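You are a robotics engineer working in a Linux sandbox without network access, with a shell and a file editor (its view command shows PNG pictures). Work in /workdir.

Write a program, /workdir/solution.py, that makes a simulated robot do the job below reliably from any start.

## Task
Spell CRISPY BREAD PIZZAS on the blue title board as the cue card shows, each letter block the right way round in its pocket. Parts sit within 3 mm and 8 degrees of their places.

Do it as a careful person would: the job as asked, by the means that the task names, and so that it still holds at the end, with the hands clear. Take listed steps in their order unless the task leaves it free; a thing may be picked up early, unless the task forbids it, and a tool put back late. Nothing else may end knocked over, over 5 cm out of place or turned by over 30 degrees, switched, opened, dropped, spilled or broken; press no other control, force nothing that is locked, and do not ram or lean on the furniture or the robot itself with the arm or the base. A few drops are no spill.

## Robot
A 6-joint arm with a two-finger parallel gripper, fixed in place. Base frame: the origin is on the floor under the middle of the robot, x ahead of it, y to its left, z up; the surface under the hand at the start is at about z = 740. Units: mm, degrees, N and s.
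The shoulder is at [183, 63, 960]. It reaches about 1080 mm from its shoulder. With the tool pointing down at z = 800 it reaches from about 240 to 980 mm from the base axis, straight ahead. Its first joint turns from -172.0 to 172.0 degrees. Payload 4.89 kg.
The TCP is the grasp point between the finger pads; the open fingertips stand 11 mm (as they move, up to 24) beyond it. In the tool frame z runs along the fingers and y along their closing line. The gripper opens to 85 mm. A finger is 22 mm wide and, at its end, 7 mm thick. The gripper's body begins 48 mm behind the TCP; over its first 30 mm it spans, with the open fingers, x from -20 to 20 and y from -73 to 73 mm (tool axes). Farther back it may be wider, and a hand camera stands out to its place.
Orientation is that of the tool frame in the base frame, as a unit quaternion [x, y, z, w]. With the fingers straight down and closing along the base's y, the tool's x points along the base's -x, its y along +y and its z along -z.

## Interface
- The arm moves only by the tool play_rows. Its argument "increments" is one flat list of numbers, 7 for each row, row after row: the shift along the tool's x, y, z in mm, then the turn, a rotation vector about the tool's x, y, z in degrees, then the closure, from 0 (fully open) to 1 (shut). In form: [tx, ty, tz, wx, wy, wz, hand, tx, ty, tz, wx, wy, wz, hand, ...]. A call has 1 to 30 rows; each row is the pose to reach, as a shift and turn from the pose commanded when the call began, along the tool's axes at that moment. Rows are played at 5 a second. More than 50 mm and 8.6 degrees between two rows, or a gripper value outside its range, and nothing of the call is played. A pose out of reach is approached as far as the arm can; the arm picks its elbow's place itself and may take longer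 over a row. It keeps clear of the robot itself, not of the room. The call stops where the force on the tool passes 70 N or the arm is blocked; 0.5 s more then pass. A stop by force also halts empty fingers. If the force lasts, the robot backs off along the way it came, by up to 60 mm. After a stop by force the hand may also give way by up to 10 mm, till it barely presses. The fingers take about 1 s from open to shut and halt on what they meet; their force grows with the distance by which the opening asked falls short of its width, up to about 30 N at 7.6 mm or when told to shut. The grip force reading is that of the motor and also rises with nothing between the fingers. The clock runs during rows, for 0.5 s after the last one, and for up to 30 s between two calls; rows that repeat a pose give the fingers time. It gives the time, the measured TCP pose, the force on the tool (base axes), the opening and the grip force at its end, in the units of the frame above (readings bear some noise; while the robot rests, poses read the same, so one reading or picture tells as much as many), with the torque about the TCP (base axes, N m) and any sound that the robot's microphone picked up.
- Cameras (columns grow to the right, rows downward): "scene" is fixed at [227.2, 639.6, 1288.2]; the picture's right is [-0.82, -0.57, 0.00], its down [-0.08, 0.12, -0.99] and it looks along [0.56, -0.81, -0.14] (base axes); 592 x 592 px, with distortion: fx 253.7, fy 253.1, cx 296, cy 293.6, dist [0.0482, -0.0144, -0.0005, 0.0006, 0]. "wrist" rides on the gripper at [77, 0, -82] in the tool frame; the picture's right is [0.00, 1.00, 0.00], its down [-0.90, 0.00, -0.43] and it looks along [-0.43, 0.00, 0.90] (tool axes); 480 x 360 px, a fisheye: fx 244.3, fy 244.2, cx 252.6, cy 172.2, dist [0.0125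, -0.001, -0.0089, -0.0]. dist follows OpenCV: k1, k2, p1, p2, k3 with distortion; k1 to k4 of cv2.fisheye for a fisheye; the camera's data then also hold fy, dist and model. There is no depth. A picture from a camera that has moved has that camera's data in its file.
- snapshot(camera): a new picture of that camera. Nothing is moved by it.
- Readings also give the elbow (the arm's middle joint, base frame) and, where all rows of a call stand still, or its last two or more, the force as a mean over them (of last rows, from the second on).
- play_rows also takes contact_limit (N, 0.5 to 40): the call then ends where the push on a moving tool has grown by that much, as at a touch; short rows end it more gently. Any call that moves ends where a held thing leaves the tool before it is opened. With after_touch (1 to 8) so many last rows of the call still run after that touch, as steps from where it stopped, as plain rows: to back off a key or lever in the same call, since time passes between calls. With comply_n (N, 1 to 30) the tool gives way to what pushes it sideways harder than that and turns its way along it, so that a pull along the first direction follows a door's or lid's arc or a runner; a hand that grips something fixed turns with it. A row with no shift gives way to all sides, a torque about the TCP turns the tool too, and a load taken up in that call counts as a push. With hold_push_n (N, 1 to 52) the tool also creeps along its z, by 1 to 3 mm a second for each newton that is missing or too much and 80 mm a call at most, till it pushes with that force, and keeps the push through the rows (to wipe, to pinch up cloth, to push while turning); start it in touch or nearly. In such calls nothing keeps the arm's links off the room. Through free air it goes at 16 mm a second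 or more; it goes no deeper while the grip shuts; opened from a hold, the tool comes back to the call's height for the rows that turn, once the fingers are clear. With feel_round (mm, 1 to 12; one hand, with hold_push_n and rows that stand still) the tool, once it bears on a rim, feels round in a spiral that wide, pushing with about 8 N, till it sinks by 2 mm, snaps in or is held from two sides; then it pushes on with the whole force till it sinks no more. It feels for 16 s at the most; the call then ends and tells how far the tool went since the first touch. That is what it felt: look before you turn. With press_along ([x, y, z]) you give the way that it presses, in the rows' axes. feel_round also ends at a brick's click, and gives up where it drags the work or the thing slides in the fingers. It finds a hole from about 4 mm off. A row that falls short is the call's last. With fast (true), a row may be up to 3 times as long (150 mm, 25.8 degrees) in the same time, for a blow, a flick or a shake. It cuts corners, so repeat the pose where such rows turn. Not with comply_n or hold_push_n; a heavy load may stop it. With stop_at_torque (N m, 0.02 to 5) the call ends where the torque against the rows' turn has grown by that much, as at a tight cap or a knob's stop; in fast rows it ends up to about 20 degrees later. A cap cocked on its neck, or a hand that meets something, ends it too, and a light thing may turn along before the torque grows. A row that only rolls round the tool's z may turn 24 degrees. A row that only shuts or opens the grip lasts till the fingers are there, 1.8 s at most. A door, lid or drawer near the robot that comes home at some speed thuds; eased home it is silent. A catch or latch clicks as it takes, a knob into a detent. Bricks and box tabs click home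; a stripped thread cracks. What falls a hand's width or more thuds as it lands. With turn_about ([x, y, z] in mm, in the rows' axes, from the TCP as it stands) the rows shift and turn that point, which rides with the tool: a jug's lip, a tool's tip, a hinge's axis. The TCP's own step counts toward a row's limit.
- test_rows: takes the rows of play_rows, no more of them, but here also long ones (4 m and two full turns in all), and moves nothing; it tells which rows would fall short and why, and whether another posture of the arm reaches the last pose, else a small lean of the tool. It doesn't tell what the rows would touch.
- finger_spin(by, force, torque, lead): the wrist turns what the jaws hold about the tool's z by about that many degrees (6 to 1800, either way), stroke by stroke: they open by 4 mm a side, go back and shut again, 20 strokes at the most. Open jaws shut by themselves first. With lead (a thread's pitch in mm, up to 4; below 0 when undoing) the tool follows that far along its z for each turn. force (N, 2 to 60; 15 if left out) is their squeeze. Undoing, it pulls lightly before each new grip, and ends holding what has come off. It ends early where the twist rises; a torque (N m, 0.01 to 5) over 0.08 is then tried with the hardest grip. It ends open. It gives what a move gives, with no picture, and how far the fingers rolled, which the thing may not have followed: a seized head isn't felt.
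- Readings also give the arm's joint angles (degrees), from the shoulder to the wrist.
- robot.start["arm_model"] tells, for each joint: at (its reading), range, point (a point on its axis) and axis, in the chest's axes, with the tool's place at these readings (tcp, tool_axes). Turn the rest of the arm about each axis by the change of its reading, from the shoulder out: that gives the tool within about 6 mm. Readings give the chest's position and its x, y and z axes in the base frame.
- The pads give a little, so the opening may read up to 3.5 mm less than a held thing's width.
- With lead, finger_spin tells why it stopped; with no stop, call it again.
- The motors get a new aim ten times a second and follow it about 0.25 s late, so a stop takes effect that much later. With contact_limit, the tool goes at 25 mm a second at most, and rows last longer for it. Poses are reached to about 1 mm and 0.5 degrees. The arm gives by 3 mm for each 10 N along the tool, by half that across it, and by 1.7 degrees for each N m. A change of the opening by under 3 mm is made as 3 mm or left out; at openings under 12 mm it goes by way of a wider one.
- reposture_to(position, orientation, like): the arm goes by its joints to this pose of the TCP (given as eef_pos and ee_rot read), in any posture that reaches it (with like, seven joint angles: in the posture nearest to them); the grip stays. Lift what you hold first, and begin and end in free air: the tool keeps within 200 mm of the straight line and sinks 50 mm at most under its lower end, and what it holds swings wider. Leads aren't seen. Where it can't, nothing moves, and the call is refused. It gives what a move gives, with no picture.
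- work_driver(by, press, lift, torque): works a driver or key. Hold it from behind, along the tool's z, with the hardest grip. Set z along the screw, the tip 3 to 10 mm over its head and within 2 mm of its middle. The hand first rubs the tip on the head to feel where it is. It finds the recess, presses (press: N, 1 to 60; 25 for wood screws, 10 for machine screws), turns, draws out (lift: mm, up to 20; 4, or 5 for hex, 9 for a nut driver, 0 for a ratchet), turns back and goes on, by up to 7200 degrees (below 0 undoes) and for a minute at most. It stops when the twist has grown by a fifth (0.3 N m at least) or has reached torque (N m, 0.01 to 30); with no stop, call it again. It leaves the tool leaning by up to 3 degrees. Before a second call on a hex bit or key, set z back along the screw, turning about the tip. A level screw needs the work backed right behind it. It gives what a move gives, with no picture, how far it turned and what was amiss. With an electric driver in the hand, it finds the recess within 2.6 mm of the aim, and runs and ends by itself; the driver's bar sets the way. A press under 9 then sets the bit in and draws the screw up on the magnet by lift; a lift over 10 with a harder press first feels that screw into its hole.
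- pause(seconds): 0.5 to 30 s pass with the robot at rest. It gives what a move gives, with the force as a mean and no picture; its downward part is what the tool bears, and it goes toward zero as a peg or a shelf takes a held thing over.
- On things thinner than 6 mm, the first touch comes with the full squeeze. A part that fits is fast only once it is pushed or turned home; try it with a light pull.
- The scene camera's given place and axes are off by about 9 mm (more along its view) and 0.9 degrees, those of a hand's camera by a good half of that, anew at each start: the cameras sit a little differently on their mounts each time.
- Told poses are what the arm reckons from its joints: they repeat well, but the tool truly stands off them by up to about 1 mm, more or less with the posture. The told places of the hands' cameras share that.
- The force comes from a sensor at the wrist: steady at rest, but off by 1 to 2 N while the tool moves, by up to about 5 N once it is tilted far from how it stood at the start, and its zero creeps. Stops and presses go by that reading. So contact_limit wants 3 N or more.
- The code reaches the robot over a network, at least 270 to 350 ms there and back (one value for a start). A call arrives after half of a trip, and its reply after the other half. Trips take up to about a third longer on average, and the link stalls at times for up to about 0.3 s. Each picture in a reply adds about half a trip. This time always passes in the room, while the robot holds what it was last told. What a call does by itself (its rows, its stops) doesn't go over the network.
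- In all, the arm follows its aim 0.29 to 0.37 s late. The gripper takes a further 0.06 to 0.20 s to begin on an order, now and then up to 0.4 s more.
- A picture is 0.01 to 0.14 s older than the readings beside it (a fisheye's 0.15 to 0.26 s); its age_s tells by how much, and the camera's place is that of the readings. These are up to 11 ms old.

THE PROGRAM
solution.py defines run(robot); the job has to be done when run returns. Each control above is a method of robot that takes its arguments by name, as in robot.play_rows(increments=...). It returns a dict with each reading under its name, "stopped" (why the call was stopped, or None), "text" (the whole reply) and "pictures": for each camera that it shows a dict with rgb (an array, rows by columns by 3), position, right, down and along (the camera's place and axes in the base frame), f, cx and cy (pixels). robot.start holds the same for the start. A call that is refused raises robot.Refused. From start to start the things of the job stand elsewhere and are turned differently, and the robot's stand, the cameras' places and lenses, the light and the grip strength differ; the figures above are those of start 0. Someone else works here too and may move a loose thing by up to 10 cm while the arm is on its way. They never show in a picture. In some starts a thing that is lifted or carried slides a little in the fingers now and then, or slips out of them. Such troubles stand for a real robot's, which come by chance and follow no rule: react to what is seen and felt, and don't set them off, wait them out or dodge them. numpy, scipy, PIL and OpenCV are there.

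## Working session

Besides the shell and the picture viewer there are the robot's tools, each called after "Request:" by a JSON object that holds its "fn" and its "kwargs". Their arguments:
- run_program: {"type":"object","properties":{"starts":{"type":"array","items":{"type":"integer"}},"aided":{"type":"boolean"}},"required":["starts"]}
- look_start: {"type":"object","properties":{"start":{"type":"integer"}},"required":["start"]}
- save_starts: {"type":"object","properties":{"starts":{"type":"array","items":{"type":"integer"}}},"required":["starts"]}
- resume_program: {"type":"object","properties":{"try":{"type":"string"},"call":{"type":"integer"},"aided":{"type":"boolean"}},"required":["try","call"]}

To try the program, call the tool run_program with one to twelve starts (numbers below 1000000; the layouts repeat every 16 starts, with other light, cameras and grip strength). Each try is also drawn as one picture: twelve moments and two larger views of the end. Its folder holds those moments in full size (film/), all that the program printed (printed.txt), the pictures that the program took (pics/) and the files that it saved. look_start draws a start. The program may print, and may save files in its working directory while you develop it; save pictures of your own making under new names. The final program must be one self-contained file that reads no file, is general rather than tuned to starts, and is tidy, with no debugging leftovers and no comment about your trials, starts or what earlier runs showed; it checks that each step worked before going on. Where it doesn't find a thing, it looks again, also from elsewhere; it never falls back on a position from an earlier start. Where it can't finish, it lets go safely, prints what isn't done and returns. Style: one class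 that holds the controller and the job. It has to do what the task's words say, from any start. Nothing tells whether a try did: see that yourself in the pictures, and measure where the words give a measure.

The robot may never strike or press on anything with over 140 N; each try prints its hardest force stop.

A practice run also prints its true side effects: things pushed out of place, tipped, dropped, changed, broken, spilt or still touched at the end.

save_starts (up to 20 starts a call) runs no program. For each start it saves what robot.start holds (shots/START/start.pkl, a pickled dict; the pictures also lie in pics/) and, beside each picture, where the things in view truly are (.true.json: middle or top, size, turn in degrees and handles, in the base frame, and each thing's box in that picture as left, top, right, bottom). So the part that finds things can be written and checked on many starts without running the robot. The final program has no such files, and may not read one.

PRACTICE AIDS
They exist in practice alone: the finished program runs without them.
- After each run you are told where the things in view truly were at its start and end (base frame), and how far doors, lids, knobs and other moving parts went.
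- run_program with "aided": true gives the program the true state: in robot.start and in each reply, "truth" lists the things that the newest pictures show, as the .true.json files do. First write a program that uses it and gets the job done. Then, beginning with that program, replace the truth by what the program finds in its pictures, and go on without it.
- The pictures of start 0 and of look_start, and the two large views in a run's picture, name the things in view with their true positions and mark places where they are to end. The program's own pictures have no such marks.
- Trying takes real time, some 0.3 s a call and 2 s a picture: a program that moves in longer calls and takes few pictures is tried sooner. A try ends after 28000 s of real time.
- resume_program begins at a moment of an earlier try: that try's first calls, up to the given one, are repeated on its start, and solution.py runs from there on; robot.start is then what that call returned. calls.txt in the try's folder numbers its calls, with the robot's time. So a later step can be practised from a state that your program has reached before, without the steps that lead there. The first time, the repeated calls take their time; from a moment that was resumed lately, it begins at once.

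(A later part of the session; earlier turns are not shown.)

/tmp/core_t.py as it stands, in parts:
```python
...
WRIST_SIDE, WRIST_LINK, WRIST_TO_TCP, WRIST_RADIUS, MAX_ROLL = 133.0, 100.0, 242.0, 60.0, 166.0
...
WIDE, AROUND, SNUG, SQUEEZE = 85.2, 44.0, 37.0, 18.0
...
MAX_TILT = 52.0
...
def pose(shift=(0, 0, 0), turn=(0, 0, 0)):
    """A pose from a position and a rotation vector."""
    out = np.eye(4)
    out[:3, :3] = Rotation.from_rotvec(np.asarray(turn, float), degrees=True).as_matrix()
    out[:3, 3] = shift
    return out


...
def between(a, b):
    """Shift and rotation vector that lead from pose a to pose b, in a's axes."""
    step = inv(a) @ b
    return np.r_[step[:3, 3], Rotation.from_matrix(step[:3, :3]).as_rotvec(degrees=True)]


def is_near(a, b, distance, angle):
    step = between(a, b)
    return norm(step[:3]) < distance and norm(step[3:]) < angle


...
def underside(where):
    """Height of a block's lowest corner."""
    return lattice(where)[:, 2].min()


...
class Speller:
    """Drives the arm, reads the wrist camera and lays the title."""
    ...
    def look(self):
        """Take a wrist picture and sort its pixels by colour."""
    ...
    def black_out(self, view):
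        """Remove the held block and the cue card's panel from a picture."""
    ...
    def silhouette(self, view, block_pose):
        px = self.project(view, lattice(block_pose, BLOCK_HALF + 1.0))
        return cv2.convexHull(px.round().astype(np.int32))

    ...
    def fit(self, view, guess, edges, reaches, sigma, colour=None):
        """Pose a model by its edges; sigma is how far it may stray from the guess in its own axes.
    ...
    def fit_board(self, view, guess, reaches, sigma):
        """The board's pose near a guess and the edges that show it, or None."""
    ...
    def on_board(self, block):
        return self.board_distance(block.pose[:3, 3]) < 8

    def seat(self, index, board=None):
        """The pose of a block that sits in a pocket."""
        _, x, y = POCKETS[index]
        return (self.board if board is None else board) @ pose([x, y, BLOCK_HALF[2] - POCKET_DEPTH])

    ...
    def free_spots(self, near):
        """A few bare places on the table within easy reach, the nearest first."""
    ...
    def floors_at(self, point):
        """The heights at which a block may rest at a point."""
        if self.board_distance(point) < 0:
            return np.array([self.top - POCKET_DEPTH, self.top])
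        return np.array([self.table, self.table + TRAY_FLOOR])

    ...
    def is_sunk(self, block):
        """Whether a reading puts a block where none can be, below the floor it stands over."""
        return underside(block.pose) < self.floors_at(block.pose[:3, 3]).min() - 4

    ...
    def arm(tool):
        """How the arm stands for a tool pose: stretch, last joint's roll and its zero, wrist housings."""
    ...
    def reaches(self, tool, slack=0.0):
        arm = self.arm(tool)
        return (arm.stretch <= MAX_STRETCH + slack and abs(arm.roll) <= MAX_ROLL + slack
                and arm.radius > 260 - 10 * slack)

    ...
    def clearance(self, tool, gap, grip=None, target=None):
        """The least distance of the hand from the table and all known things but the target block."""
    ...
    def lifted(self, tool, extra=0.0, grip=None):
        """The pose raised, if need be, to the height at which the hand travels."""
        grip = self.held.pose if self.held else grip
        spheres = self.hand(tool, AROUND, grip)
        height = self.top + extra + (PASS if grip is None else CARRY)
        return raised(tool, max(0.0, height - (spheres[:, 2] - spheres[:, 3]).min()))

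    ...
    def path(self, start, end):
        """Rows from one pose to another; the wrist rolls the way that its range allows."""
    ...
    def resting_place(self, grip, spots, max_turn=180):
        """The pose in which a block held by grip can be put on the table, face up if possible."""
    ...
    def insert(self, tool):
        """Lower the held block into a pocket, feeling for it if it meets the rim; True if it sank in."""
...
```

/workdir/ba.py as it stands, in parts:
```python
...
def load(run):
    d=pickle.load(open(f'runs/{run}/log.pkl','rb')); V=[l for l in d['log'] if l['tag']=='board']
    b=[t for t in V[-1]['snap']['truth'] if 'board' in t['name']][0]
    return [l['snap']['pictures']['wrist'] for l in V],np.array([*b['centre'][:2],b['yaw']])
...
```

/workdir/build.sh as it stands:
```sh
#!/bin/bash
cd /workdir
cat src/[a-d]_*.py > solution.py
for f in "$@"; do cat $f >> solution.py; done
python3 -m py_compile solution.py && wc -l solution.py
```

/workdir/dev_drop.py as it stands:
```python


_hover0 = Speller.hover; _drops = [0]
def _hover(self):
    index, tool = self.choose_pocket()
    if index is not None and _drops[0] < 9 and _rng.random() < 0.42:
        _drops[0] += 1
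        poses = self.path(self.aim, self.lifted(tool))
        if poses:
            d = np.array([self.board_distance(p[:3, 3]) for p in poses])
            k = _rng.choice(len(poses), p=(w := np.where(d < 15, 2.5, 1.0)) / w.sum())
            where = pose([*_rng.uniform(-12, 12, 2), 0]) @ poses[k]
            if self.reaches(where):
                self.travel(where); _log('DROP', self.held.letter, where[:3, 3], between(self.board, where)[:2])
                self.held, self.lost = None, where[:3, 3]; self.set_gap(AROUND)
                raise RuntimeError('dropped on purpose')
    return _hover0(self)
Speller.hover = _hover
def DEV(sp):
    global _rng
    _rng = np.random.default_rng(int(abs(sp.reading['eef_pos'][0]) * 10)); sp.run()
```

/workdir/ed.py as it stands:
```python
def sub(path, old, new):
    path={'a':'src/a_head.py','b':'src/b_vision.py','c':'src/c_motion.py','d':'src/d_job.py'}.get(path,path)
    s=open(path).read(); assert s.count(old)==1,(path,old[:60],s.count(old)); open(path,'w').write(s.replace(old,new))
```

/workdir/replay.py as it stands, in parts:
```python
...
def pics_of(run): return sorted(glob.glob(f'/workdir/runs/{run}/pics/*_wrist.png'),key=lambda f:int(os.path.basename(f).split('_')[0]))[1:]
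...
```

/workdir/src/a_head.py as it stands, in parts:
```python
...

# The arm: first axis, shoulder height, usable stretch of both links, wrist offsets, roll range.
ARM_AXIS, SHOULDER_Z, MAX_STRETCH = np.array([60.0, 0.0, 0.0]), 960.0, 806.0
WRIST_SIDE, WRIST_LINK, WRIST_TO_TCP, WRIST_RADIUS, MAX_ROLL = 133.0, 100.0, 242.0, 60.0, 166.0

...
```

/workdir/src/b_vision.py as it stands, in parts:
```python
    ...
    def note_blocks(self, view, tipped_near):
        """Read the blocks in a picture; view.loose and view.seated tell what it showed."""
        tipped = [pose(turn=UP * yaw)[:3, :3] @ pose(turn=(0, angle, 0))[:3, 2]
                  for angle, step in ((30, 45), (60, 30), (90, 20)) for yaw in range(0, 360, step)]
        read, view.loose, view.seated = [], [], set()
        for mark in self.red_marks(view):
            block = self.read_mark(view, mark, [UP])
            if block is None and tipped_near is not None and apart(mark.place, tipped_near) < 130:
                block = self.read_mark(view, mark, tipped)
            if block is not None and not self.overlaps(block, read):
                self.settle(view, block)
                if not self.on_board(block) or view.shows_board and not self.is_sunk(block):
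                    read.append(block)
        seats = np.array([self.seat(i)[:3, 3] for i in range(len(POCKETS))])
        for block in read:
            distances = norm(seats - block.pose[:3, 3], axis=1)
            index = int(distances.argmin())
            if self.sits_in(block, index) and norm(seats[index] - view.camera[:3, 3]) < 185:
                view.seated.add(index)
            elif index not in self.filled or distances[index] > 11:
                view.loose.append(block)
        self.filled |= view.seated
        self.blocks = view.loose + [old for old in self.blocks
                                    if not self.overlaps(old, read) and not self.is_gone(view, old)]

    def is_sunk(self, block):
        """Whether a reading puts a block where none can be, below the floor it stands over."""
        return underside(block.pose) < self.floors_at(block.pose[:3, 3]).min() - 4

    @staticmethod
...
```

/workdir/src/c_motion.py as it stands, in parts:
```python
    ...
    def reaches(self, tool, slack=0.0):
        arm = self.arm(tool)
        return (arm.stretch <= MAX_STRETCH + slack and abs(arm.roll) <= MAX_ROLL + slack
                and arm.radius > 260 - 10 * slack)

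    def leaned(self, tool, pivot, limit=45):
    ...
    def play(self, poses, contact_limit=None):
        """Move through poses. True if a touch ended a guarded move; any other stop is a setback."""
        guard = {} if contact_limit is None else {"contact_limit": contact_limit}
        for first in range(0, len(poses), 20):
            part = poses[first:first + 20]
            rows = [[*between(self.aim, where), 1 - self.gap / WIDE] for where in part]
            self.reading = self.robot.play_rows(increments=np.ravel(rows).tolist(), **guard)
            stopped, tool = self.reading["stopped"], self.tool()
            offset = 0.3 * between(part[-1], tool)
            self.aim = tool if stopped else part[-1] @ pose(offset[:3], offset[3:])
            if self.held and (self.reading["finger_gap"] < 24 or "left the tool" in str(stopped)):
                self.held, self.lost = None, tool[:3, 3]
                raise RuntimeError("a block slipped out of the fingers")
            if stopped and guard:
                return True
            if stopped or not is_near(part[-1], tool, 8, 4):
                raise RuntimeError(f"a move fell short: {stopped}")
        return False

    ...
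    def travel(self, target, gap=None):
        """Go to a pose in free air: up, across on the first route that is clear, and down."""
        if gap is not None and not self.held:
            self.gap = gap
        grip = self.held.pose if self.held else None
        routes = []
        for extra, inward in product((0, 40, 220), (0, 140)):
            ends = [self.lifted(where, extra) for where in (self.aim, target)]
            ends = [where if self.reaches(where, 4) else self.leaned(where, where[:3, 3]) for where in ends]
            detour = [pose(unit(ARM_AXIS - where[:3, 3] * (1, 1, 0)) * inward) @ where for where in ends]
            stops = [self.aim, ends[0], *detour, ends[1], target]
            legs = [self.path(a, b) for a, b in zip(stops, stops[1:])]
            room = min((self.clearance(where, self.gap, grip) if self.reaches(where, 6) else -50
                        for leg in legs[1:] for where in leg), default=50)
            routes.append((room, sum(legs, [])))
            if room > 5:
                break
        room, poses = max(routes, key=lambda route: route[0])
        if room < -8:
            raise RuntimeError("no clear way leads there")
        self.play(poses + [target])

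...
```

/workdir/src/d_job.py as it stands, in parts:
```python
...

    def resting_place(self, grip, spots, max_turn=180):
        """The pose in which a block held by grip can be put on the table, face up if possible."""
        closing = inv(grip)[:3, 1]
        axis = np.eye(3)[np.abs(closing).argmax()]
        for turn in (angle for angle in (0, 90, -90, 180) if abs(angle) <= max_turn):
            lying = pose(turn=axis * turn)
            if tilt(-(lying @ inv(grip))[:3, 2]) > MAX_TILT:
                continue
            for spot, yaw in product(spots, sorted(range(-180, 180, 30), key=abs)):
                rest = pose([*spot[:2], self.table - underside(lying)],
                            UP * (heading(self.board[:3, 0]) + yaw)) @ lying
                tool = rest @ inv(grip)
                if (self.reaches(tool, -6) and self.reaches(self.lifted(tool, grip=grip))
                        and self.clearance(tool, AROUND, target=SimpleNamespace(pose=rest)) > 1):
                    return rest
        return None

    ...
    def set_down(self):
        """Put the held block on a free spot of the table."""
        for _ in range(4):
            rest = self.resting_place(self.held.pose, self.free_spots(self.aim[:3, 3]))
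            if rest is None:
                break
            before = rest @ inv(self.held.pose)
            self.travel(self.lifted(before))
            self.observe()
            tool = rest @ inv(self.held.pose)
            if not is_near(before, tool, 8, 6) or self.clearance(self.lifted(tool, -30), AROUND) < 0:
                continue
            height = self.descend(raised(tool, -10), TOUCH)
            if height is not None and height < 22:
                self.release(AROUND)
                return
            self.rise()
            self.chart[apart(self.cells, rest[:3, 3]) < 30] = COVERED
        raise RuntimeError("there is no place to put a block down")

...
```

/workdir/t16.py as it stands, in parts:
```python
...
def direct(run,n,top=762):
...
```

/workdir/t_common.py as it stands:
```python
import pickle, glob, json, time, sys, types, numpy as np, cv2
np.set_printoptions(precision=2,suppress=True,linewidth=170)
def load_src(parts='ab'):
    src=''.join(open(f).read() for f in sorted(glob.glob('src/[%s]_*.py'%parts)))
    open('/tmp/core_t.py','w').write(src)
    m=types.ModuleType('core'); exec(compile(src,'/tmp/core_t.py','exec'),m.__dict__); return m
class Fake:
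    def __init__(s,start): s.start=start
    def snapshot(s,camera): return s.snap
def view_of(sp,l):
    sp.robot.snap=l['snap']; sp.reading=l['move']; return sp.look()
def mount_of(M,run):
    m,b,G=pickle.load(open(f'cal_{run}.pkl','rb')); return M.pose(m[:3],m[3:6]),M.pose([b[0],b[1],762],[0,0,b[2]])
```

```bash
cd /workdir && cat > /tmp/e.py <<'EOF'
import sys,re; sys.path.insert(0,'/workdir')
from ed import sub
sub('c','''            offset = 0.3 * between(part[-1], tool)
            self.aim = tool if stopped else part[-1] @ pose(offset[:3], offset[3:])
''','''            offset = 0.3 * between(part[-1], tool)
            arrived = not stopped and is_near(part[-1], tool, 8, 4)
            self.aim = part[-1] @ pose(offset[:3], offset[3:]) if arrived else tool
''')
sub('c','''            if stopped or not is_near(part[-1], tool, 8, 4):
                raise RuntimeError(f"a move fell short: {stopped}")
''','''            if not arrived:
                raise RuntimeError(f"a move fell short: {stopped or 'out of reach'}")
''')
sub('a','''# The arm: first axis, shoulder height, usable stretch of both links, wrist offsets, roll range.
ARM_AXIS, SHOULDER_Z, MAX_STRETCH = np.array([60.0, 0.0, 0.0]), 960.0, 806.0
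''','''# The arm: first axis, shoulder height, usable stretch of both links, wrist offsets, roll range.
ARM_AXIS, SHOULDER_Z, MIN_STRETCH, MAX_STRETCH = np.array([60.0, 0.0, 0.0]), 960.0, 180.0, 806.0
''')
sub('c','''        return (arm.stretch <= MAX_STRETCH + slack and abs(arm.roll) <= MAX_ROLL + slack
                and arm.radius > 260 - 10 * slack)
''','''        return (MIN_STRETCH - slack <= arm.stretch <= MAX_STRETCH + slack
                and abs(arm.roll) <= MAX_ROLL + slack and arm.radius > 260 - 10 * slack)
''')
sub('c','''        routes = []
''','''        routes, enough = [], min(5.0, self.clearance(target, self.gap, grip) - 0.5)
''')
sub('c','if room > 5:','if room > enough:')
sub('b','''                if not self.on_board(block) or view.shows_board and not self.is_sunk(block):
''','''                if self.may_rest(block) and (view.shows_board or not self.on_board(block)):
''')
sub('b','''    def is_sunk(self, block):
        """Whether a reading puts a block where none can be, below the floor it stands over."""
        return underside(block.pose) < self.floors_at(block.pose[:3, 3]).min() - 4
''','''    def may_rest(self, block):
        """Whether a reading puts a block where one can be, neither sunk in the board nor in the air."""
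        low, high = self.floors_at(block.pose[:3, 3])
        return low - (4 if self.on_board(block) else 8) <= underside(block.pose) < high + 24
''')
sub('d','''    def resting_place(self, grip, spots, max_turn=180):''','''    def resting_place(self, grip, spots, max_turn=180, slack=0.0):''')
sub('d','''[:3, 2]) > MAX_TILT:
                continue
            for spot''','''[:3, 2]) > MAX_TILT + 2 * slack:
                continue
            for spot''')
sub('d','''                if (self.reaches(tool, -6) and self.reaches(self.lifted(tool, grip=grip))
                        and self.clearance(tool, AROUND, target=SimpleNamespace(pose=rest)) > 1):
''','''                if (self.reaches(tool, slack - 6) and self.reaches(self.lifted(tool, grip=grip), slack)
                        and self.clearance(tool, AROUND, target=SimpleNamespace(pose=rest)) > 1 - slack):
''')
sub('d','''self.resting_place(self.held.pose, self.free_spots(self.aim[:3, 3]))''','''self.resting_place(self.held.pose, self.free_spots(self.aim[:3, 3]), slack=2.0)''')
EOF
python3 /tmp/e.py && ./build.sh dev_tail.py dev_drop.py && python3 - <<'EOF'
from t_common import *
import glob
M=load_src('abcd')
# stretch against the elbow's angle in all recorded moves
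rows=[]
for f in glob.glob('runs/0[01]*/rec.pkl'):
    try: s,rec=pickle.load(open(f,'rb'))
    except Exception: continue
    for r in rec:
        if r[0]=='play':
            o=r[2]; t=M.pose(o['eef_pos']); t[:3,:3]=M.Rotation.from_quat(o['ee_rot']).as_matrix(); a=M.Speller.arm(t)
            rows.append((a.stretch,a.radius,*o['joint angles']))
rows=np.array(rows); rows=rows[rows[:,0].argsort()]; print(rows[:8]); print(rows.min(0),rows.max(0))
EOF
```

```text
1486 solution.py
[[ 151.52  246.62   -4.8   -19.4     0.    159.2   157.4    99.2   -47.4 ]
 [ 225.38  328.53   14.1    33.4     0.    148.4   220.7   122.4  -140.1 ]
 [ 226.94  352.37  -31.5    28.      0.    148.1   174.2    43.4  -115.4 ]
 [ 227.5   352.85  -31.4    28.3     0.    148.1   174.5    43.4  -115.3 ]
 [ 227.65  329.41   14.7    35.5     0.    147.9   222.    123.2  -140.  ]
 [ 228.03  351.74  -31.4    15.7     0.    147.9   161.8    43.5  -115.2 ]
 [ 230.94  353.06  -31.4    13.6     0.    147.5   158.9    43.4  -115.9 ]
 [ 231.93  339.5   -34.4    26.2     0.    147.4   210.    107.7  -157.8 ]]
[ 151.52  246.62  -76.5   -19.4     0.     19.     65.6    41.1  -166.  ] [805.95 909.99  21.8   78.4    0.   159.2  242.8  139.5  165.3 ]
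```

Request:
{"fn": "run_program", "kwargs": {"starts": [37,44,55,58], "aided": true}}

```text
start 37: the program ran to its end; ended at 817 s after 404 calls; force stops 0; side effects: none; picture: runs/014_start37/film.png
truly, at the start (base frame, mm): blue title board middle [761.0, -119.0, 751.0], turned -96.0 degrees; letter c block middle [758.0, 153.0, 753.0], turned -172.0 degrees; letter r block middle [667.0, -473.0, 753.0], turned 161.0 degrees; letter i block middle [821.0, 183.0, 753.0], turned -100.0 degrees; letter s block middle [714.0, -363.0, 753.0], turned 168.0 degrees; letter p block middle [621.0, -423.0, 753.0], turned -121.0 degrees; letter y block middle [828.0, -411.0, 753.0], turned 156.0 degrees; letter b block middle [694.0, 123.0, 753.0], turned -94.0 degrees; letter r block middle [697.0, 187.0, 753.0], turned -13.0 degrees; letter e block middle [881.0, 149.0, 753.0], turned 169.0 degrees; letter a block middle [760.0, -413.0, 753.0], turned -108.0 degrees; letter d block middle [755.0, 93.0, 753.0], turned -91.0 degrees; letter p block middle [760.0, 213.0, 753.0], turned -81.0 degrees; letter i block middle [781.0, -522.0, 753.0], turned -30.0 degrees; letter z block middle [646.0, -364.0, 753.0], turned 167.0 degrees; letter z block middle [818.0, 119.0, 753.0], turned 3.0 degrees
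truly, at the end (base frame, mm): blue title board middle [761.0, -119.0, 751.0], turned -96.0 degrees; letter c block middle [810.0, -29.0, 765.0], turned -95.0 degrees; letter r block middle [749.0, -80.0, 765.0], turned -95.0 degrees; letter i block middle [803.0, -105.0, 765.0], turned -95.0 degrees; letter s block middle [799.0, -143.0, 765.0], turned -96.0 degrees; letter p block middle [795.0, -181.0, 765.0], turned -95.0 degrees; letter y block middle [791.0, -218.0, 765.0], turned -95.0 degrees; letter b block middle [752.0, -43.0, 765.0], turned -95.0 degrees; letter r block middle [806.0, -66.0, 765.0], turned -94.0 degrees; letter e block middle [745.0, -118.0, 765.0], turned -95.0 degrees; letter a block middle [742.0, -156.0, 765.0], turned -96.0 degrees; letter d block middle [738.0, -194.0, 765.0], turned -95.0 degrees; letter p block middle [698.0, -18.0, 765.0], turned -95.0 degrees; letter i block middle [695.0, -56.0, 765.0], turned -95.0 degrees; letter z block middle [688.0, -131.0, 765.0], turned -96.0 degrees; letter z block middle [691.0, -94.0, 765.0], turned -95.0 degrees
Setback: dropped on purpose
Setback: dropped on purpose
Setback: dropped on purpose
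Setback: dropped on purpose
Setback: dropped on purpose
Setback: dropped on purpose
Setback: dropped on purpose
Setback: the grip on block I failed
Setback: dropped on purpose
Setback: dropped on purpose
The title is laid.

start 44: the program ran to its end; ended at 980 s after 466 calls; force stops 0; side effects: none; picture: runs/014_start44/film.png
truly, at the start (base frame, mm): blue title board middle [641.0, -63.0, 751.0], turned -93.0 degrees; letter c block middle [671.0, 193.0, 753.0], turned -170.0 degrees; letter r block middle [582.0, -413.0, 753.0], turned -171.0 degrees; letter i block middle [732.0, 226.0, 753.0], turned -97.0 degrees; letter s block middle [572.0, -294.0, 753.0], turned -165.0 degrees; letter p block middle [518.0, -390.0, 753.0], turned -93.0 degrees; letter y block middle [696.0, -284.0, 753.0], turned -177.0 degrees; letter b block middle [609.0, 161.0, 753.0], turned -92.0 degrees; letter r block middle [608.0, 225.0, 753.0], turned -11.0 degrees; letter e block middle [795.0, 194.0, 753.0], turned 172.0 degrees; letter a block middle [636.0, -317.0, 753.0], turned -81.0 degrees; letter d block middle [671.0, 133.0, 753.0], turned -88.0 degrees; letter p block middle [670.0, 253.0, 753.0], turned -79.0 degrees; letter i block middle [705.0, -403.0, 753.0], turned -2.0 degrees; letter z block middle [513.0, -326.0, 753.0], turned -165.0 degrees; letter z block middle [733.0, 162.0, 753.0], turned 5.0 degrees
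truly, at the end (base frame, mm): blue title board middle [643.0, -63.0, 751.0], turned -92.0 degrees; letter c block middle [686.0, 30.0, 765.0], turned -92.0 degrees; letter r block middle [629.0, -25.0, 765.0], turned -93.0 degrees; letter i block middle [684.0, -46.0, 765.0], turned -92.0 degrees; letter s block middle [683.0, -84.0, 765.0], turned -92.0 degrees; letter p block middle [575.0, 34.0, 765.0], turned -92.0 degrees; letter y block middle [679.0, -160.0, 765.0], turned -92.0 degrees; letter b block middle [629.0, 13.0, 765.0], turned -92.0 degrees; letter r block middle [686.0, -8.0, 765.0], turned -92.0 degrees; letter e block middle [628.0, -63.0, 765.0], turned -92.0 degrees; letter a block middle [626.0, -101.0, 765.0], turned -92.0 degrees; letter d block middle [624.0, -138.0, 765.0], turned -92.0 degrees; letter p block middle [681.0, -122.0, 765.0], turned -92.0 degrees; letter i block middle [574.0, -4.0, 765.0], turned -92.0 degrees; letter z block middle [570.0, -80.0, 765.0], turned -92.0 degrees; letter z block middle [572.0, -42.0, 765.0], turned -92.0 degrees
Setback: dropped on purpose
Setback: dropped on purpose
Setback: dropped on purpose
Setback: dropped on purpose
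Setback: dropped on purpose
Setback: dropped on purpose
Setback: dropped on purpose
Setback: dropped on purpose
Setback: dropped on purpose
The title is laid.

start 55: the program ran to its end; ended at 2919 s after 1276 calls; force stops 0; side effects: none; picture: runs/014_start55/film.png
truly, at the start (base frame, mm): blue title board middle [694.0, -172.0, 751.0], turned -90.0 degrees; letter c block middle [520.0, 100.0, 753.0], turned -167.0 degrees; letter r block middle [585.0, -519.0, 753.0], turned 161.0 degrees; letter i block middle [580.0, 135.0, 753.0], turned -94.0 degrees; letter s block middle [632.0, -408.0, 753.0], turned 168.0 degrees; letter p block middle [539.0, -469.0, 753.0], turned -121.0 degrees; letter y block middle [746.0, -456.0, 753.0], turned 156.0 degrees; letter b block middle [459.0, 64.0, 753.0], turned -89.0 degrees; letter r block middle [456.0, 128.0, 753.0], turned -8.0 degrees; letter e block middle [643.0, 106.0, 753.0], turned 174.0 degrees; letter a block middle [678.0, -458.0, 753.0], turned -108.0 degrees; letter d block middle [523.0, 40.0, 753.0], turned -86.0 degrees; letter p block middle [516.0, 160.0, 753.0], turned -76.0 degrees; letter i block middle [699.0, -567.0, 753.0], turned -30.0 degrees; letter z block middle [564.0, -410.0, 753.0], turned 168.0 degrees; letter z block middle [583.0, 71.0, 753.0], turned 8.0 degrees
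truly, at the end (base frame, mm): blue title board middle [693.0, -172.0, 751.0], turned -90.0 degrees; letter c block middle [733.0, -78.0, 765.0], turned -89.0 degrees; letter r block middle [677.0, -135.0, 765.0], turned -89.0 degrees; letter i block middle [734.0, -153.0, 765.0], turned -90.0 degrees; letter s block middle [733.0, -192.0, 765.0], turned -90.0 degrees; letter p block middle [734.0, -229.0, 765.0], turned -90.0 degrees; letter y block middle [734.0, -268.0, 765.0], turned -90.0 degrees; letter b block middle [677.0, -97.0, 765.0], turned -90.0 degrees; letter r block middle [733.0, -115.0, 765.0], turned -90.0 degrees; letter e block middle [678.0, -172.0, 765.0], turned -90.0 degrees; letter a block middle [678.0, -210.0, 765.0], turned -90.0 degrees; letter d block middle [678.0, -249.0, 765.0], turned -90.0 degrees; letter p block middle [621.0, -78.0, 765.0], turned -89.0 degrees; letter i block middle [621.0, -115.0, 765.0], turned -90.0 degrees; letter z block middle [621.0, -192.0, 765.0], turned -90.0 degrees; letter z block middle [622.0, -154.0, 765.0], turned -89.0 degrees
Setback: dropped on purpose
Setback: dropped on purpose
Setback: dropped on purpose
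Setback: dropped on purpose
Setback: dropped on purpose
Setback: dropped on purpose
Setback: dropped on purpose
Setback: dropped on purpose
Setback: dropped on purpose
Setback: a block slipped out of the fingers
Not done: S (pocket 17)

start 58: the program ran to its end; ended at 664 s after 322 calls; force stops 0; side effects: none; picture: runs/014_start58/film.png
truly, at the start (base frame, mm): blue title board middle [687.0, -126.0, 751.0], turned -95.0 degrees; letter c block middle [579.0, 147.0, 753.0], turned -174.0 degrees; letter r block middle [680.0, -457.0, 753.0], turned -177.0 degrees; letter i block middle [643.0, 174.0, 753.0], turned -102.0 degrees; letter s block middle [683.0, -337.0, 753.0], turned -171.0 degrees; letter p block middle [619.0, -428.0, 753.0], turned -99.0 degrees; letter y block middle [807.0, -340.0, 753.0], turned 177.0 degrees; letter b block middle [515.0, 120.0, 753.0], turned -97.0 degrees; letter r block middle [519.0, 184.0, 753.0], turned -15.0 degrees; letter e block middle [702.0, 138.0, 753.0], turned 167.0 degrees; letter a block middle [744.0, -367.0, 753.0], turned -86.0 degrees; letter d block middle [574.0, 87.0, 753.0], turned -93.0 degrees; letter p block middle [583.0, 207.0, 753.0], turned -83.0 degrees; letter i block middle [804.0, -460.0, 753.0], turned -8.0 degrees; letter z block middle [620.0, -364.0, 753.0], turned -171.0 degrees; letter z block middle [638.0, 111.0, 753.0], turned 0.0 degrees
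truly, at the end (base frame, mm): blue title board middle [685.0, -127.0, 751.0], turned -95.0 degrees; letter c block middle [733.0, -36.0, 765.0], turned -94.0 degrees; letter r block middle [673.0, -88.0, 765.0], turned -93.0 degrees; letter i block middle [727.0, -112.0, 765.0], turned -94.0 degrees; letter s block middle [724.0, -150.0, 765.0], turned -95.0 degrees; letter p block middle [721.0, -187.0, 765.0], turned -94.0 degrees; letter y block middle [718.0, -225.0, 765.0], turned -95.0 degrees; letter b block middle [676.0, -50.0, 765.0], turned -94.0 degrees; letter r block middle [730.0, -74.0, 765.0], turned -94.0 degrees; letter e block middle [669.0, -126.0, 765.0], turned -94.0 degrees; letter a block middle [666.0, -164.0, 765.0], turned -94.0 degrees; letter d block middle [663.0, -202.0, 765.0], turned -94.0 degrees; letter p block middle [622.0, -27.0, 765.0], turned -95.0 degrees; letter i block middle [618.0, -65.0, 765.0], turned -94.0 degrees; letter z block middle [613.0, -140.0, 765.0], turned -94.0 degrees; letter z block middle [615.0, -103.0, 765.0], turned -95.0 degrees
Setback: dropped on purpose
Setback: dropped on purpose
Setback: dropped on purpose
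Setback: dropped on purpose
Setback: dropped on purpose
Setback: dropped on purpose
Setback: dropped on purpose
The title is laid.
```

View /workdir/runs/014_start55/film.png

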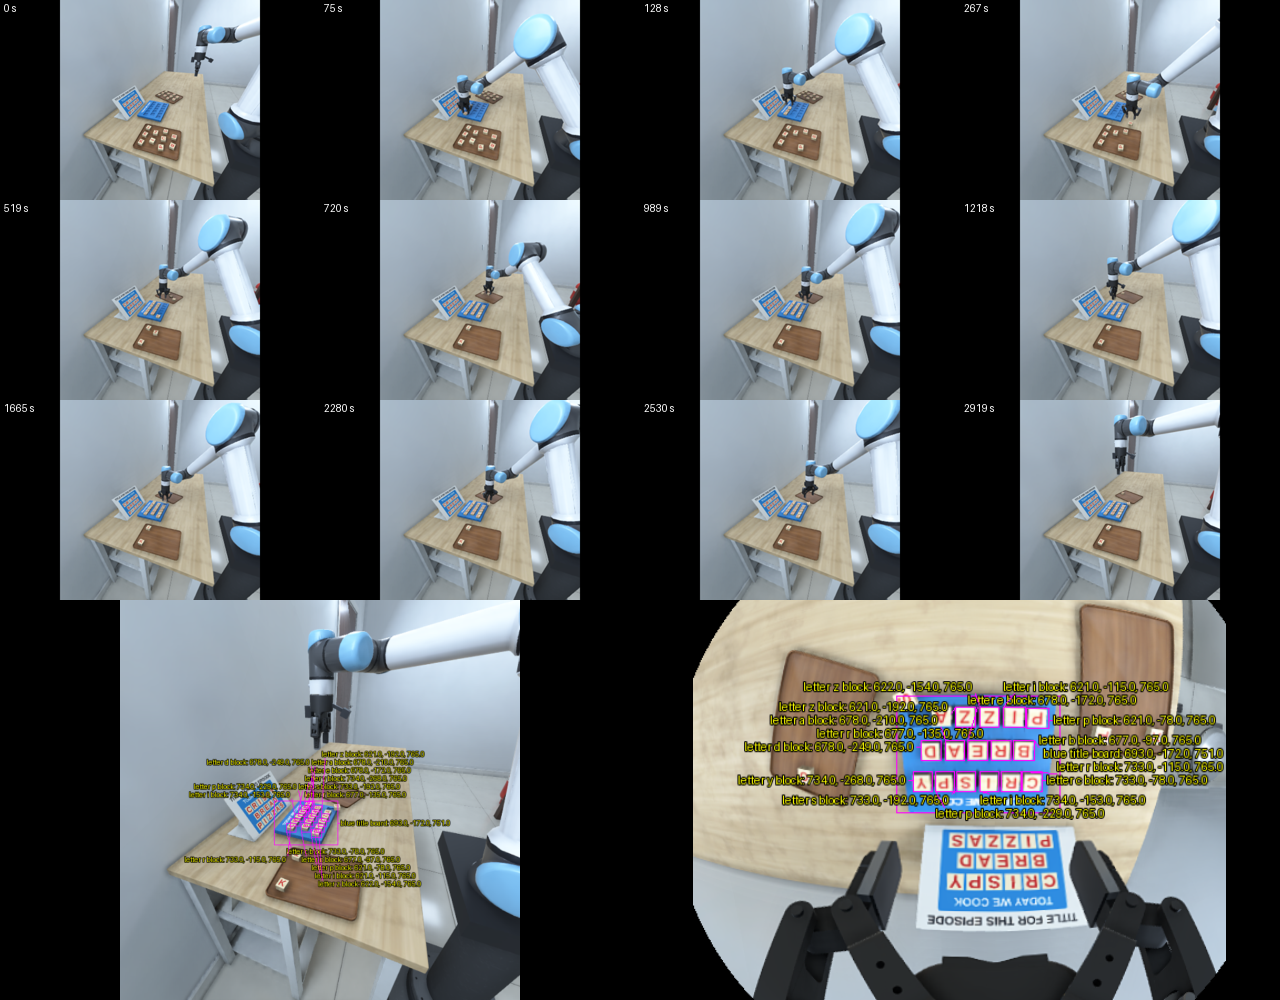

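```bash
cd /workdir; python3 lg2.py 014_start55 | cut -c1-900;  python3 lg2.py 014_start37 014_start44 | cut -c1-500
```

```text
===== 014_start55
 FB search..10.=T C... R... I.
DROP I [ 728.3 -154.5 817.5] [-17.7 35.2] search.=T I(733,-157,768 t14).20.~. S... P... Y..30. B.
DROP B [487.8 62. 817.9] [-235.4 -204.2] search.=T B. down. B(512,-48,749 t0)... R..40. E... A.
DROP A [ 680.9 -259. 817.9] [ 86.6 -12.7] search.=T A(680,-257,770 t15).
DROP A [ 680.2 -218.4 818.3] [ 45.9 -13.3] search.=T A(678,-213,768 t14).
DROP A [ 679.9 -206.5 819.1] [ 34.1 -13.5] search.50=T A(678,-208,769 t14).
DROP A [ 686.3 -219.5 817.7] [47. -7.1] search...B=T None(677,-206,775 t84). down. A(524,-192,746 t0)... D.60.. P... I.
DROP I [ 673. -458.3 818.1] [285.8 -21.6] search.=T I.
DROP I [ 634.9 -215.7 818.2] [ 43.1 -58.5] search.=T I(639,-203,771 t0).70
DROP I [ 618.3 -127.3 817.8] [-45.5 -74.7] search.=T I(619,-122,770 t21)... Z... Z...80 A(610,-469,749 t0)... c. FB. S.. FB.90 FB. FB. FB. FB down. S(524,-174,748 t0)..100 FB. FB. FB. FB. FB down.110 S(524,-174,749 t0).. FB. FB. FB. FB.120 FB down. S(524,-216,749 t0).. FB. FB. FB.130 FB. FB down. S(524,-174,749 t0).. FB. FB.140 FB. FB. FB down. S(525,-168,749 t0).. FB.150 FB. FB. FB. FB down. S(524,-210,749 t0)..160 FB. FB. FB. FB. FB down.170 S(524,-174,749 t0).. FB. FB. FB. FB.180 FB down. S(524,-210,749 t0).. FB. FB. FB.190 FB. FB down. S(524,-174,749 t0).. FB. FB.200 FB. FB. FB down. S(523,-210,749 t0).. FB.210 FB. FB. FB. FB down. S(524,-174,749 t0)..220 FB. FB. FB. FB. FB down.230 S(524,-210,748 t0).. FB. FB. FB. FB.240 FB down. S(524,-174,748 t0).. FB. FB. FB.250 FB. FB down. S(524,-210,749 t0).. FB. FB.260 FB. FB. FB down. S(524,-174,749 t0).. FB.270 FB. FB. FB [STOP 805 stopped 
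cpu 175 sim 2918.5 calls 1276 pics 476
===== 014_start37
 FB search..10.=T C.
DROP C [810.8 -39. 818.8] [-85.2 41. ] search...B=T None(812,-24,772 t90). down. C(608,25,748 t0).
DROP C [705.7 -0.5 818.5] [-113.3 -67.3] search.=T C(712,-0,771 t0).20.. R.
DROP R [715. 149.7 818.5] [-263.7 -72.6] search.=T R. down. R(601,132,748 t0)... I.30
DROP I [ 793.4 -112. 817.1] [-10.9 30.8] search.=T I(794,-112,771 t0).
DROP I [ 794.3 -114.8 819.1] [-8.1 31.9] search.=T I(794,-103,769 t16)... down. I(590,-108,750 t0).
DROP I [ 703.7 -113.7 818.9] [ -0.5 -58.4] search.=T I(701,-114,771 t0).40
DROP I [793.2 -93.6 818.4] [-29.1 28.8] search.=T I(802,-99,765 t0). ! pick RuntimeError('the grip on block I failed') I(803,-99,769 t12).
DROP I [ 802.5 -106.1 820.4] [-17.6 39.2] search.=T I(800,-103,770 t16)... S.
DROP S [ 785.5 -174. 818.6] [51.6 28.9] search..50.B=T None(806,-188,778 t90).b.B down. None(590,-181,756 t90).B down. S(584,-222,748 t0)... P.60.. Y... B... R..70. E... A... D...80 P... I... Z... Z.90.~. A... S... INSPECT c. c.100 c. c.
cpu 24 sim 817.0 calls 404 pics 102
===== 014_start44
 FB search..10.=T C.
DROP C [671.3 78. 818.5] [-142.3 22.9] search...B=T None(671,81,753 t152).B down. None(518,132,757 t90). down..20. C(524,144,750 t0)... R.
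DROP R [628.9 191. 817.9] [-253.2 -24.8] search.=T R. down. R(524,192,749 t0).
DROP R [630.7 54.8 818.3] [-117.2 -16.6] search.30=T R(635,57,771 t0)... I... S... P.40.~. Y.
DROP Y [ 686.6 -193.4 818.3] [128.1 50.8] search...B=T None(714,-220,749 t180).B down. None(482,-222,756 t90). down.50 Y(476,-216,746 t0)... B... R... E.60
DROP E [784.6 166.8 818.4] [-236.4 131.8] search...B=T None(795,231,753 t180).B down. None(512,216,754 t90).B down.. E(524,168,748 t0)..70. A... D.
DROP D [ 612.9 -146.7 817.4] [ 84.9 -25. ] search.=T D(613,-147,771 t0).
DROP D [ 623.8 -130.5 818.6] [ 68.2 -14.8] search.=T D(627,-138,768 t14)..80~. P... I... Z.
DROP Z [651.9 63.1 818.1] [-126. 3.9] search..90.B=T None(646,82,757 t90).B down.... R(628,-44,770 t106)...? Z(530,132,750 t0).100.. Z.
DROP Z [ 558.6 -153.5 818.4] [ 93.9 -81.5] search.=T Z(562,-153,771 t20).. down. Z(574,-31,774 t91).? Z(476,-79,749 t0)..110. A... S... INSPECT c. c. c.120
cpu 32 sim 980.0 calls 466 pics 120
```

```bash
cd /workdir && grep -n "pic 8[0-9] \|pic 9[0-3] " -A1 runs/014_start55/log.txt | cut -c1-210 | head -40; python3 - <<'EOF'
import replay,cv2,numpy as np
F=replay.pics_of('014_start55')
ims=[cv2.imread(F[n-1]) for n in (82,83,84,86,87,88)]
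cv2.imwrite('m.png',np.vstack([np.hstack(ims[:3]),np.hstack(ims[3:])]))
EOF
```

```text
312:   observe -> view(board=True held=False seated=[5, 9, 10, 14] loose=) pic 80 call 316 board P([ 693.2 -172.4  761.9] y-89.7 t0.0)
313- plan_grip -> grip(side 180 pitch 0 gap 44 z 23.0 room 10.1) 
--
315:   observe -> view(board=False held=False seated=[] loose=AS) pic 81 call 318
316-   look_closely -> A:P([ 608.8 -463.8  752.9] y145.0 t0.0) 
--
320:   observe -> view(board=True held=True seated=[5, 9, 10] loose=) pic 82 call 323 held A [-0.1 -0.4 -0.3  0.  -0.  -0.7] board P([ 693.2 -172.4  761.9] y-89.7 t0.0)
321-   descend -> 2.6 err [-0.6  0.2  2.6] F [0.6, -0.3, 1.2]
--
323:   observe -> view(board=False held=False seated=[] loose=) pic 83 call 327
324-   > check_pocket (15)
325:     observe -> view(board=False held=False seated=[] loose=) pic 84 call 329
326-     > find_board ()
327:     observe -> view(board=True held=False seated=[2, 7, 8, 9, 10, 14, 15] loose=) pic 86 call 334 board P([ 692.6 -171.2  761.9] y-89.6 t0.0)
328-   check_pocket -> {2, 7, 8, 9, 10, 14, 15} 
--
331:   observe -> view(board=False held=False seated=[] loose=SO) pic 87 call 337
332-   look_closely -> S:P([ 653.3 -516.8  752.9] y-100.6 t0.0) 
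--
336:   observe -> view(board=False held=True seated=[] loose=) pic 88 call 342 held S [-0.6 -0.4  0.   0.   0.   0.1]
337-   > find_board ()
338:   observe -> view(board=False held=True seated=[] loose=) pic 90 call 346 held S [-2.4 -0.5 -4.6 -0.9  5.7 -0.4]
339-   > find_board ()
340:   observe -> view(board=False held=True seated=[] loose=) pic 92 call 350 held S [-0.8 -0.6 -4.1 -0.4  0.9  0.1]
341-   > find_board ()
```

View /workdir/m.png

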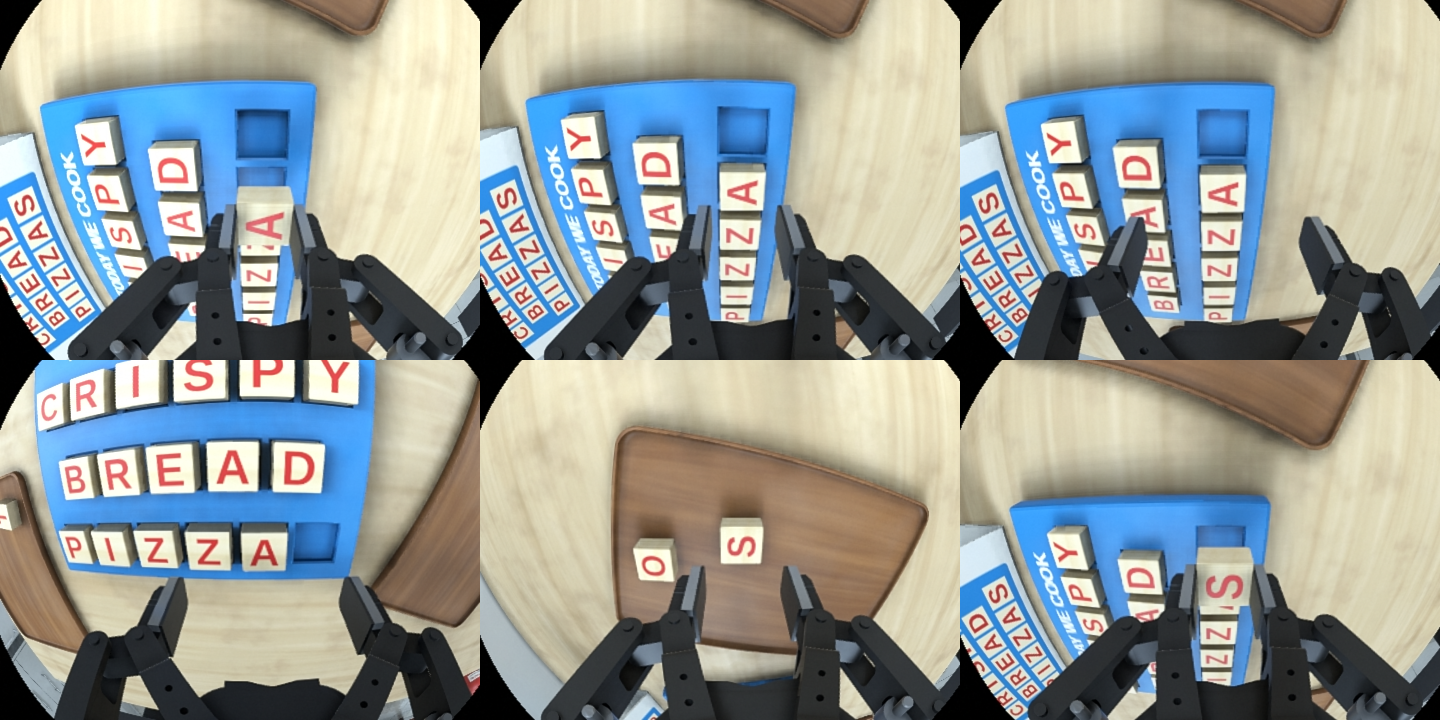

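```bash
cd /workdir && cat > t20.py <<'EOF'
from t_common import *
import replay, t16, collections
from types import SimpleNamespace
M=t16.M
ims=[]
for n,k in ((82,15),(83,15),(84,15),(88,16),(90,16),(92,16)):
    sp=t16.direct('014_start55',n); sp.filled=set(range(k)); sp.board=M.pose([693.2,-172.4,761.9],[0,0,-89.7])
    v=sp.look()
    if n in (82,88,90,92):
        sp.held=SimpleNamespace(letter='S',pose=M.pose([0,0,23],[0,180,0])@M.pose(turn=[0,0,0])); sp.black_out(v)
    colour=v.colour.copy()
    for i in sp.filled: cv2.fillConvexPoly(colour,sp.silhouette(v,sp.seat(i)),0)
    w,seen=sp.fit(v,sp.board,sp.board_edges,(3,2,1.5),(2,2,.7,.15,.15,1),colour=colour)
    print(n,collections.Counter(seen.sought),collections.Counter(seen.kind[seen.fits]),M.between(sp.board,w), sp.fit_board(v,sp.board,(3,2,1.5),(2,2,.7,.15,.15,1)) is not None, 'table tint',v.tint[60:100,330:400].mean(), v.rgb[60:100,330:400].mean((0,1)))
    im=np.array([[0,0,0],[255,100,0],[100,200,255]],np.uint8)[colour]
    for p,f in zip(seen.px,seen.fits): cv2.circle(im,tuple(p.round().astype(int)),1,(0,160,0) if f else (0,0,255),-1)
    ims.append(im)
cv2.imwrite('m.png',np.vstack([np.hstack(ims[:3]),np.hstack(ims[3:])]))
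EOF
python3 t20.py
```

```text
82 Counter({np.str_('rim'): 29, np.str_('border'): 6}) Counter({np.str_('rim'): 17, np.str_('border'): 6}) [ 0.01 -0.1  -0.03 -0.02 -0.   -0.05] False table tint -0.081008315 [232.12 224.46 192.83]
83 Counter({np.str_('rim'): 22, np.str_('border'): 13}) Counter({np.str_('border'): 11, np.str_('rim'): 11}) [-0.13 -0.02 -0.09 -0.05 -0.   -0.01] False table tint -0.07997718 [215.32 208.23 179.  ]
84 Counter({np.str_('rim'): 20, np.str_('border'): 9}) Counter({np.str_('rim'): 12, np.str_('border'): 9}) [ 0.02 -0.15 -0.08 -0.05 -0.01 -0.01] False table tint -0.079938084 [206.72 199.84 171.72]
88 Counter({np.str_('rim'): 9, np.str_('border'): 4}) Counter({np.str_('rim'): 5, np.str_('border'): 4}) [-0.78 -0.13 -0.11 -0.02  0.01  0.03] False table tint -0.13089667 [158.19 143.17 119.22]
90 Counter({np.str_('rim'): 9, np.str_('border'): 4}) Counter({np.str_('rim'): 7, np.str_('border'): 4}) [-0.24 -0.09  0.03 -0.01 -0.    0.04] False table tint -0.14239219 [154.77 137.64 113.42]
92 Counter({np.str_('border'): 7, np.str_('rim'): 7}) Counter({np.str_('border'): 7, np.str_('rim'): 4}) [-0.14 -0.2  -0.19 -0.01  0.02  0.02] False table tint -0.14835772 [160.91 141.79 116.72]
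```

View /workdir/m.png

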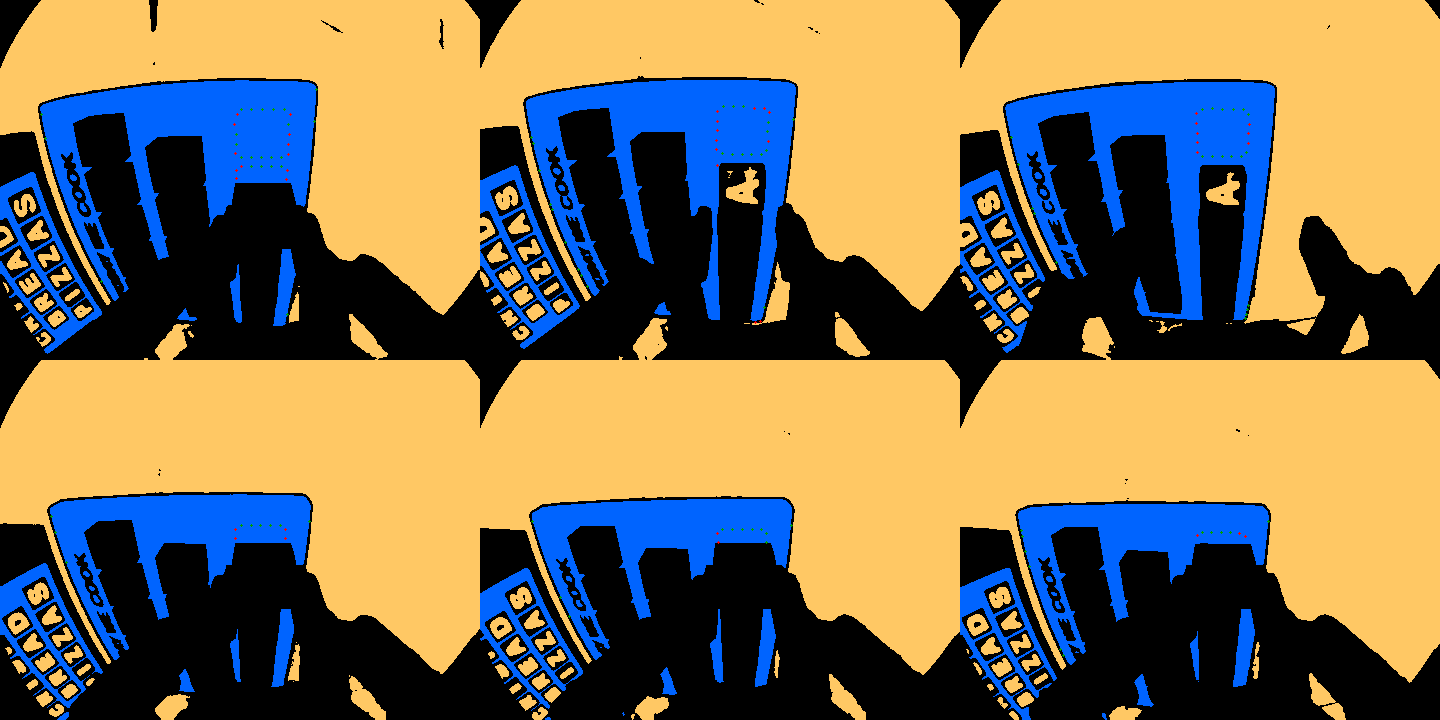

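Request:
{"fn": "save_starts", "kwargs": {"starts": [200,201,202,203,204,205,206,207,208,209,210,211,212,213,214,215,216,217,218,219]}}

```text
shots/200: start.pkl, pics/000_scene.true.json, pics/000_wrist.true.json
shots/201: start.pkl, pics/000_scene.true.json, pics/000_wrist.true.json
shots/202: start.pkl, pics/000_scene.true.json, pics/000_wrist.true.json
shots/203: start.pkl, pics/000_scene.true.json, pics/000_wrist.true.json
shots/204: start.pkl, pics/000_scene.true.json, pics/000_wrist.true.json
shots/205: start.pkl, pics/000_scene.true.json, pics/000_wrist.true.json
shots/206: start.pkl, pics/000_scene.true.json, pics/000_wrist.true.json
shots/207: start.pkl, pics/000_scene.true.json, pics/000_wrist.true.json
shots/208: start.pkl, pics/000_scene.true.json, pics/000_wrist.true.json
shots/209: start.pkl, pics/000_scene.true.json, pics/000_wrist.true.json
shots/210: start.pkl, pics/000_scene.true.json, pics/000_wrist.true.json
shots/211: start.pkl, pics/000_scene.true.json, pics/000_wrist.true.json
shots/212: start.pkl, pics/000_scene.true.json, pics/000_wrist.true.json
shots/213: start.pkl, pics/000_scene.true.json, pics/000_wrist.true.json
shots/214: start.pkl, pics/000_scene.true.json, pics/000_wrist.true.json
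shots/215: start.pkl, pics/000_scene.true.json, pics/000_wrist.true.json
shots/216: start.pkl, pics/000_scene.true.json, pics/000_wrist.true.json
shots/217: start.pkl, pics/000_scene.true.json, pics/000_wrist.true.json
shots/218: start.pkl, pics/000_scene.true.json, pics/000_wrist.true.json
shots/219: start.pkl, pics/000_scene.true.json, pics/000_wrist.true.json
```

Request:
{"fn": "save_starts", "kwargs": {"starts": [220,221,222,223,224,225,226,227,228,229,230,231,232,233,234,235,236,237,238,239]}}

```text
shots/220: start.pkl, pics/000_scene.true.json, pics/000_wrist.true.json
shots/221: start.pkl, pics/000_scene.true.json, pics/000_wrist.true.json
shots/222: start.pkl, pics/000_scene.true.json, pics/000_wrist.true.json
shots/223: start.pkl, pics/000_scene.true.json, pics/000_wrist.true.json
shots/224: start.pkl, pics/000_scene.true.json, pics/000_wrist.true.json
shots/225: start.pkl, pics/000_scene.true.json, pics/000_wrist.true.json
shots/226: start.pkl, pics/000_scene.true.json, pics/000_wrist.true.json
shots/227: start.pkl, pics/000_scene.true.json, pics/000_wrist.true.json
shots/228: start.pkl, pics/000_scene.true.json, pics/000_wrist.true.json
shots/229: start.pkl, pics/000_scene.true.json, pics/000_wrist.true.json
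shots/230: start.pkl, pics/000_scene.true.json, pics/000_wrist.true.json
shots/231: start.pkl, pics/000_scene.true.json, pics/000_wrist.true.json
shots/232: start.pkl, pics/000_scene.true.json, pics/000_wrist.true.json
shots/233: start.pkl, pics/000_scene.true.json, pics/000_wrist.true.json
shots/234: start.pkl, pics/000_scene.true.json, pics/000_wrist.true.json
shots/235: start.pkl, pics/000_scene.true.json, pics/000_wrist.true.json
shots/236: start.pkl, pics/000_scene.true.json, pics/000_wrist.true.json
shots/237: start.pkl, pics/000_scene.true.json, pics/000_wrist.true.json
shots/238: start.pkl, pics/000_scene.true.json, pics/000_wrist.true.json
shots/239: start.pkl, pics/000_scene.true.json, pics/000_wrist.true.json
```

Request:
{"fn": "save_starts", "kwargs": {"starts": [240,241,242,243,244,245,246,247,248,249,250,251,252,253,254,255,256,257,55,58]}}

```text
shots/240: start.pkl, pics/000_scene.true.json, pics/000_wrist.true.json
shots/241: start.pkl, pics/000_scene.true.json, pics/000_wrist.true.json
shots/242: start.pkl, pics/000_scene.true.json, pics/000_wrist.true.json
shots/243: start.pkl, pics/000_scene.true.json, pics/000_wrist.true.json
shots/244: start.pkl, pics/000_scene.true.json, pics/000_wrist.true.json
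shots/245: start.pkl, pics/000_scene.true.json, pics/000_wrist.true.json
shots/246: start.pkl, pics/000_scene.true.json, pics/000_wrist.true.json
shots/247: start.pkl, pics/000_scene.true.json, pics/000_wrist.true.json
shots/248: start.pkl, pics/000_scene.true.json, pics/000_wrist.true.json
shots/249: start.pkl, pics/000_scene.true.json, pics/000_wrist.true.json
shots/250: start.pkl, pics/000_scene.true.json, pics/000_wrist.true.json
shots/251: start.pkl, pics/000_scene.true.json, pics/000_wrist.true.json
shots/252: start.pkl, pics/000_scene.true.json, pics/000_wrist.true.json
shots/253: start.pkl, pics/000_scene.true.json, pics/000_wrist.true.json
shots/254: start.pkl, pics/000_scene.true.json, pics/000_wrist.true.json
shots/255: start.pkl, pics/000_scene.true.json, pics/000_wrist.true.json
shots/256: start.pkl, pics/000_scene.true.json, pics/000_wrist.true.json
shots/257: start.pkl, pics/000_scene.true.json, pics/000_wrist.true.json
shots/55: start.pkl, pics/000_scene.true.json, pics/000_wrist.true.json
shots/58: start.pkl, pics/000_scene.true.json, pics/000_wrist.true.json
```

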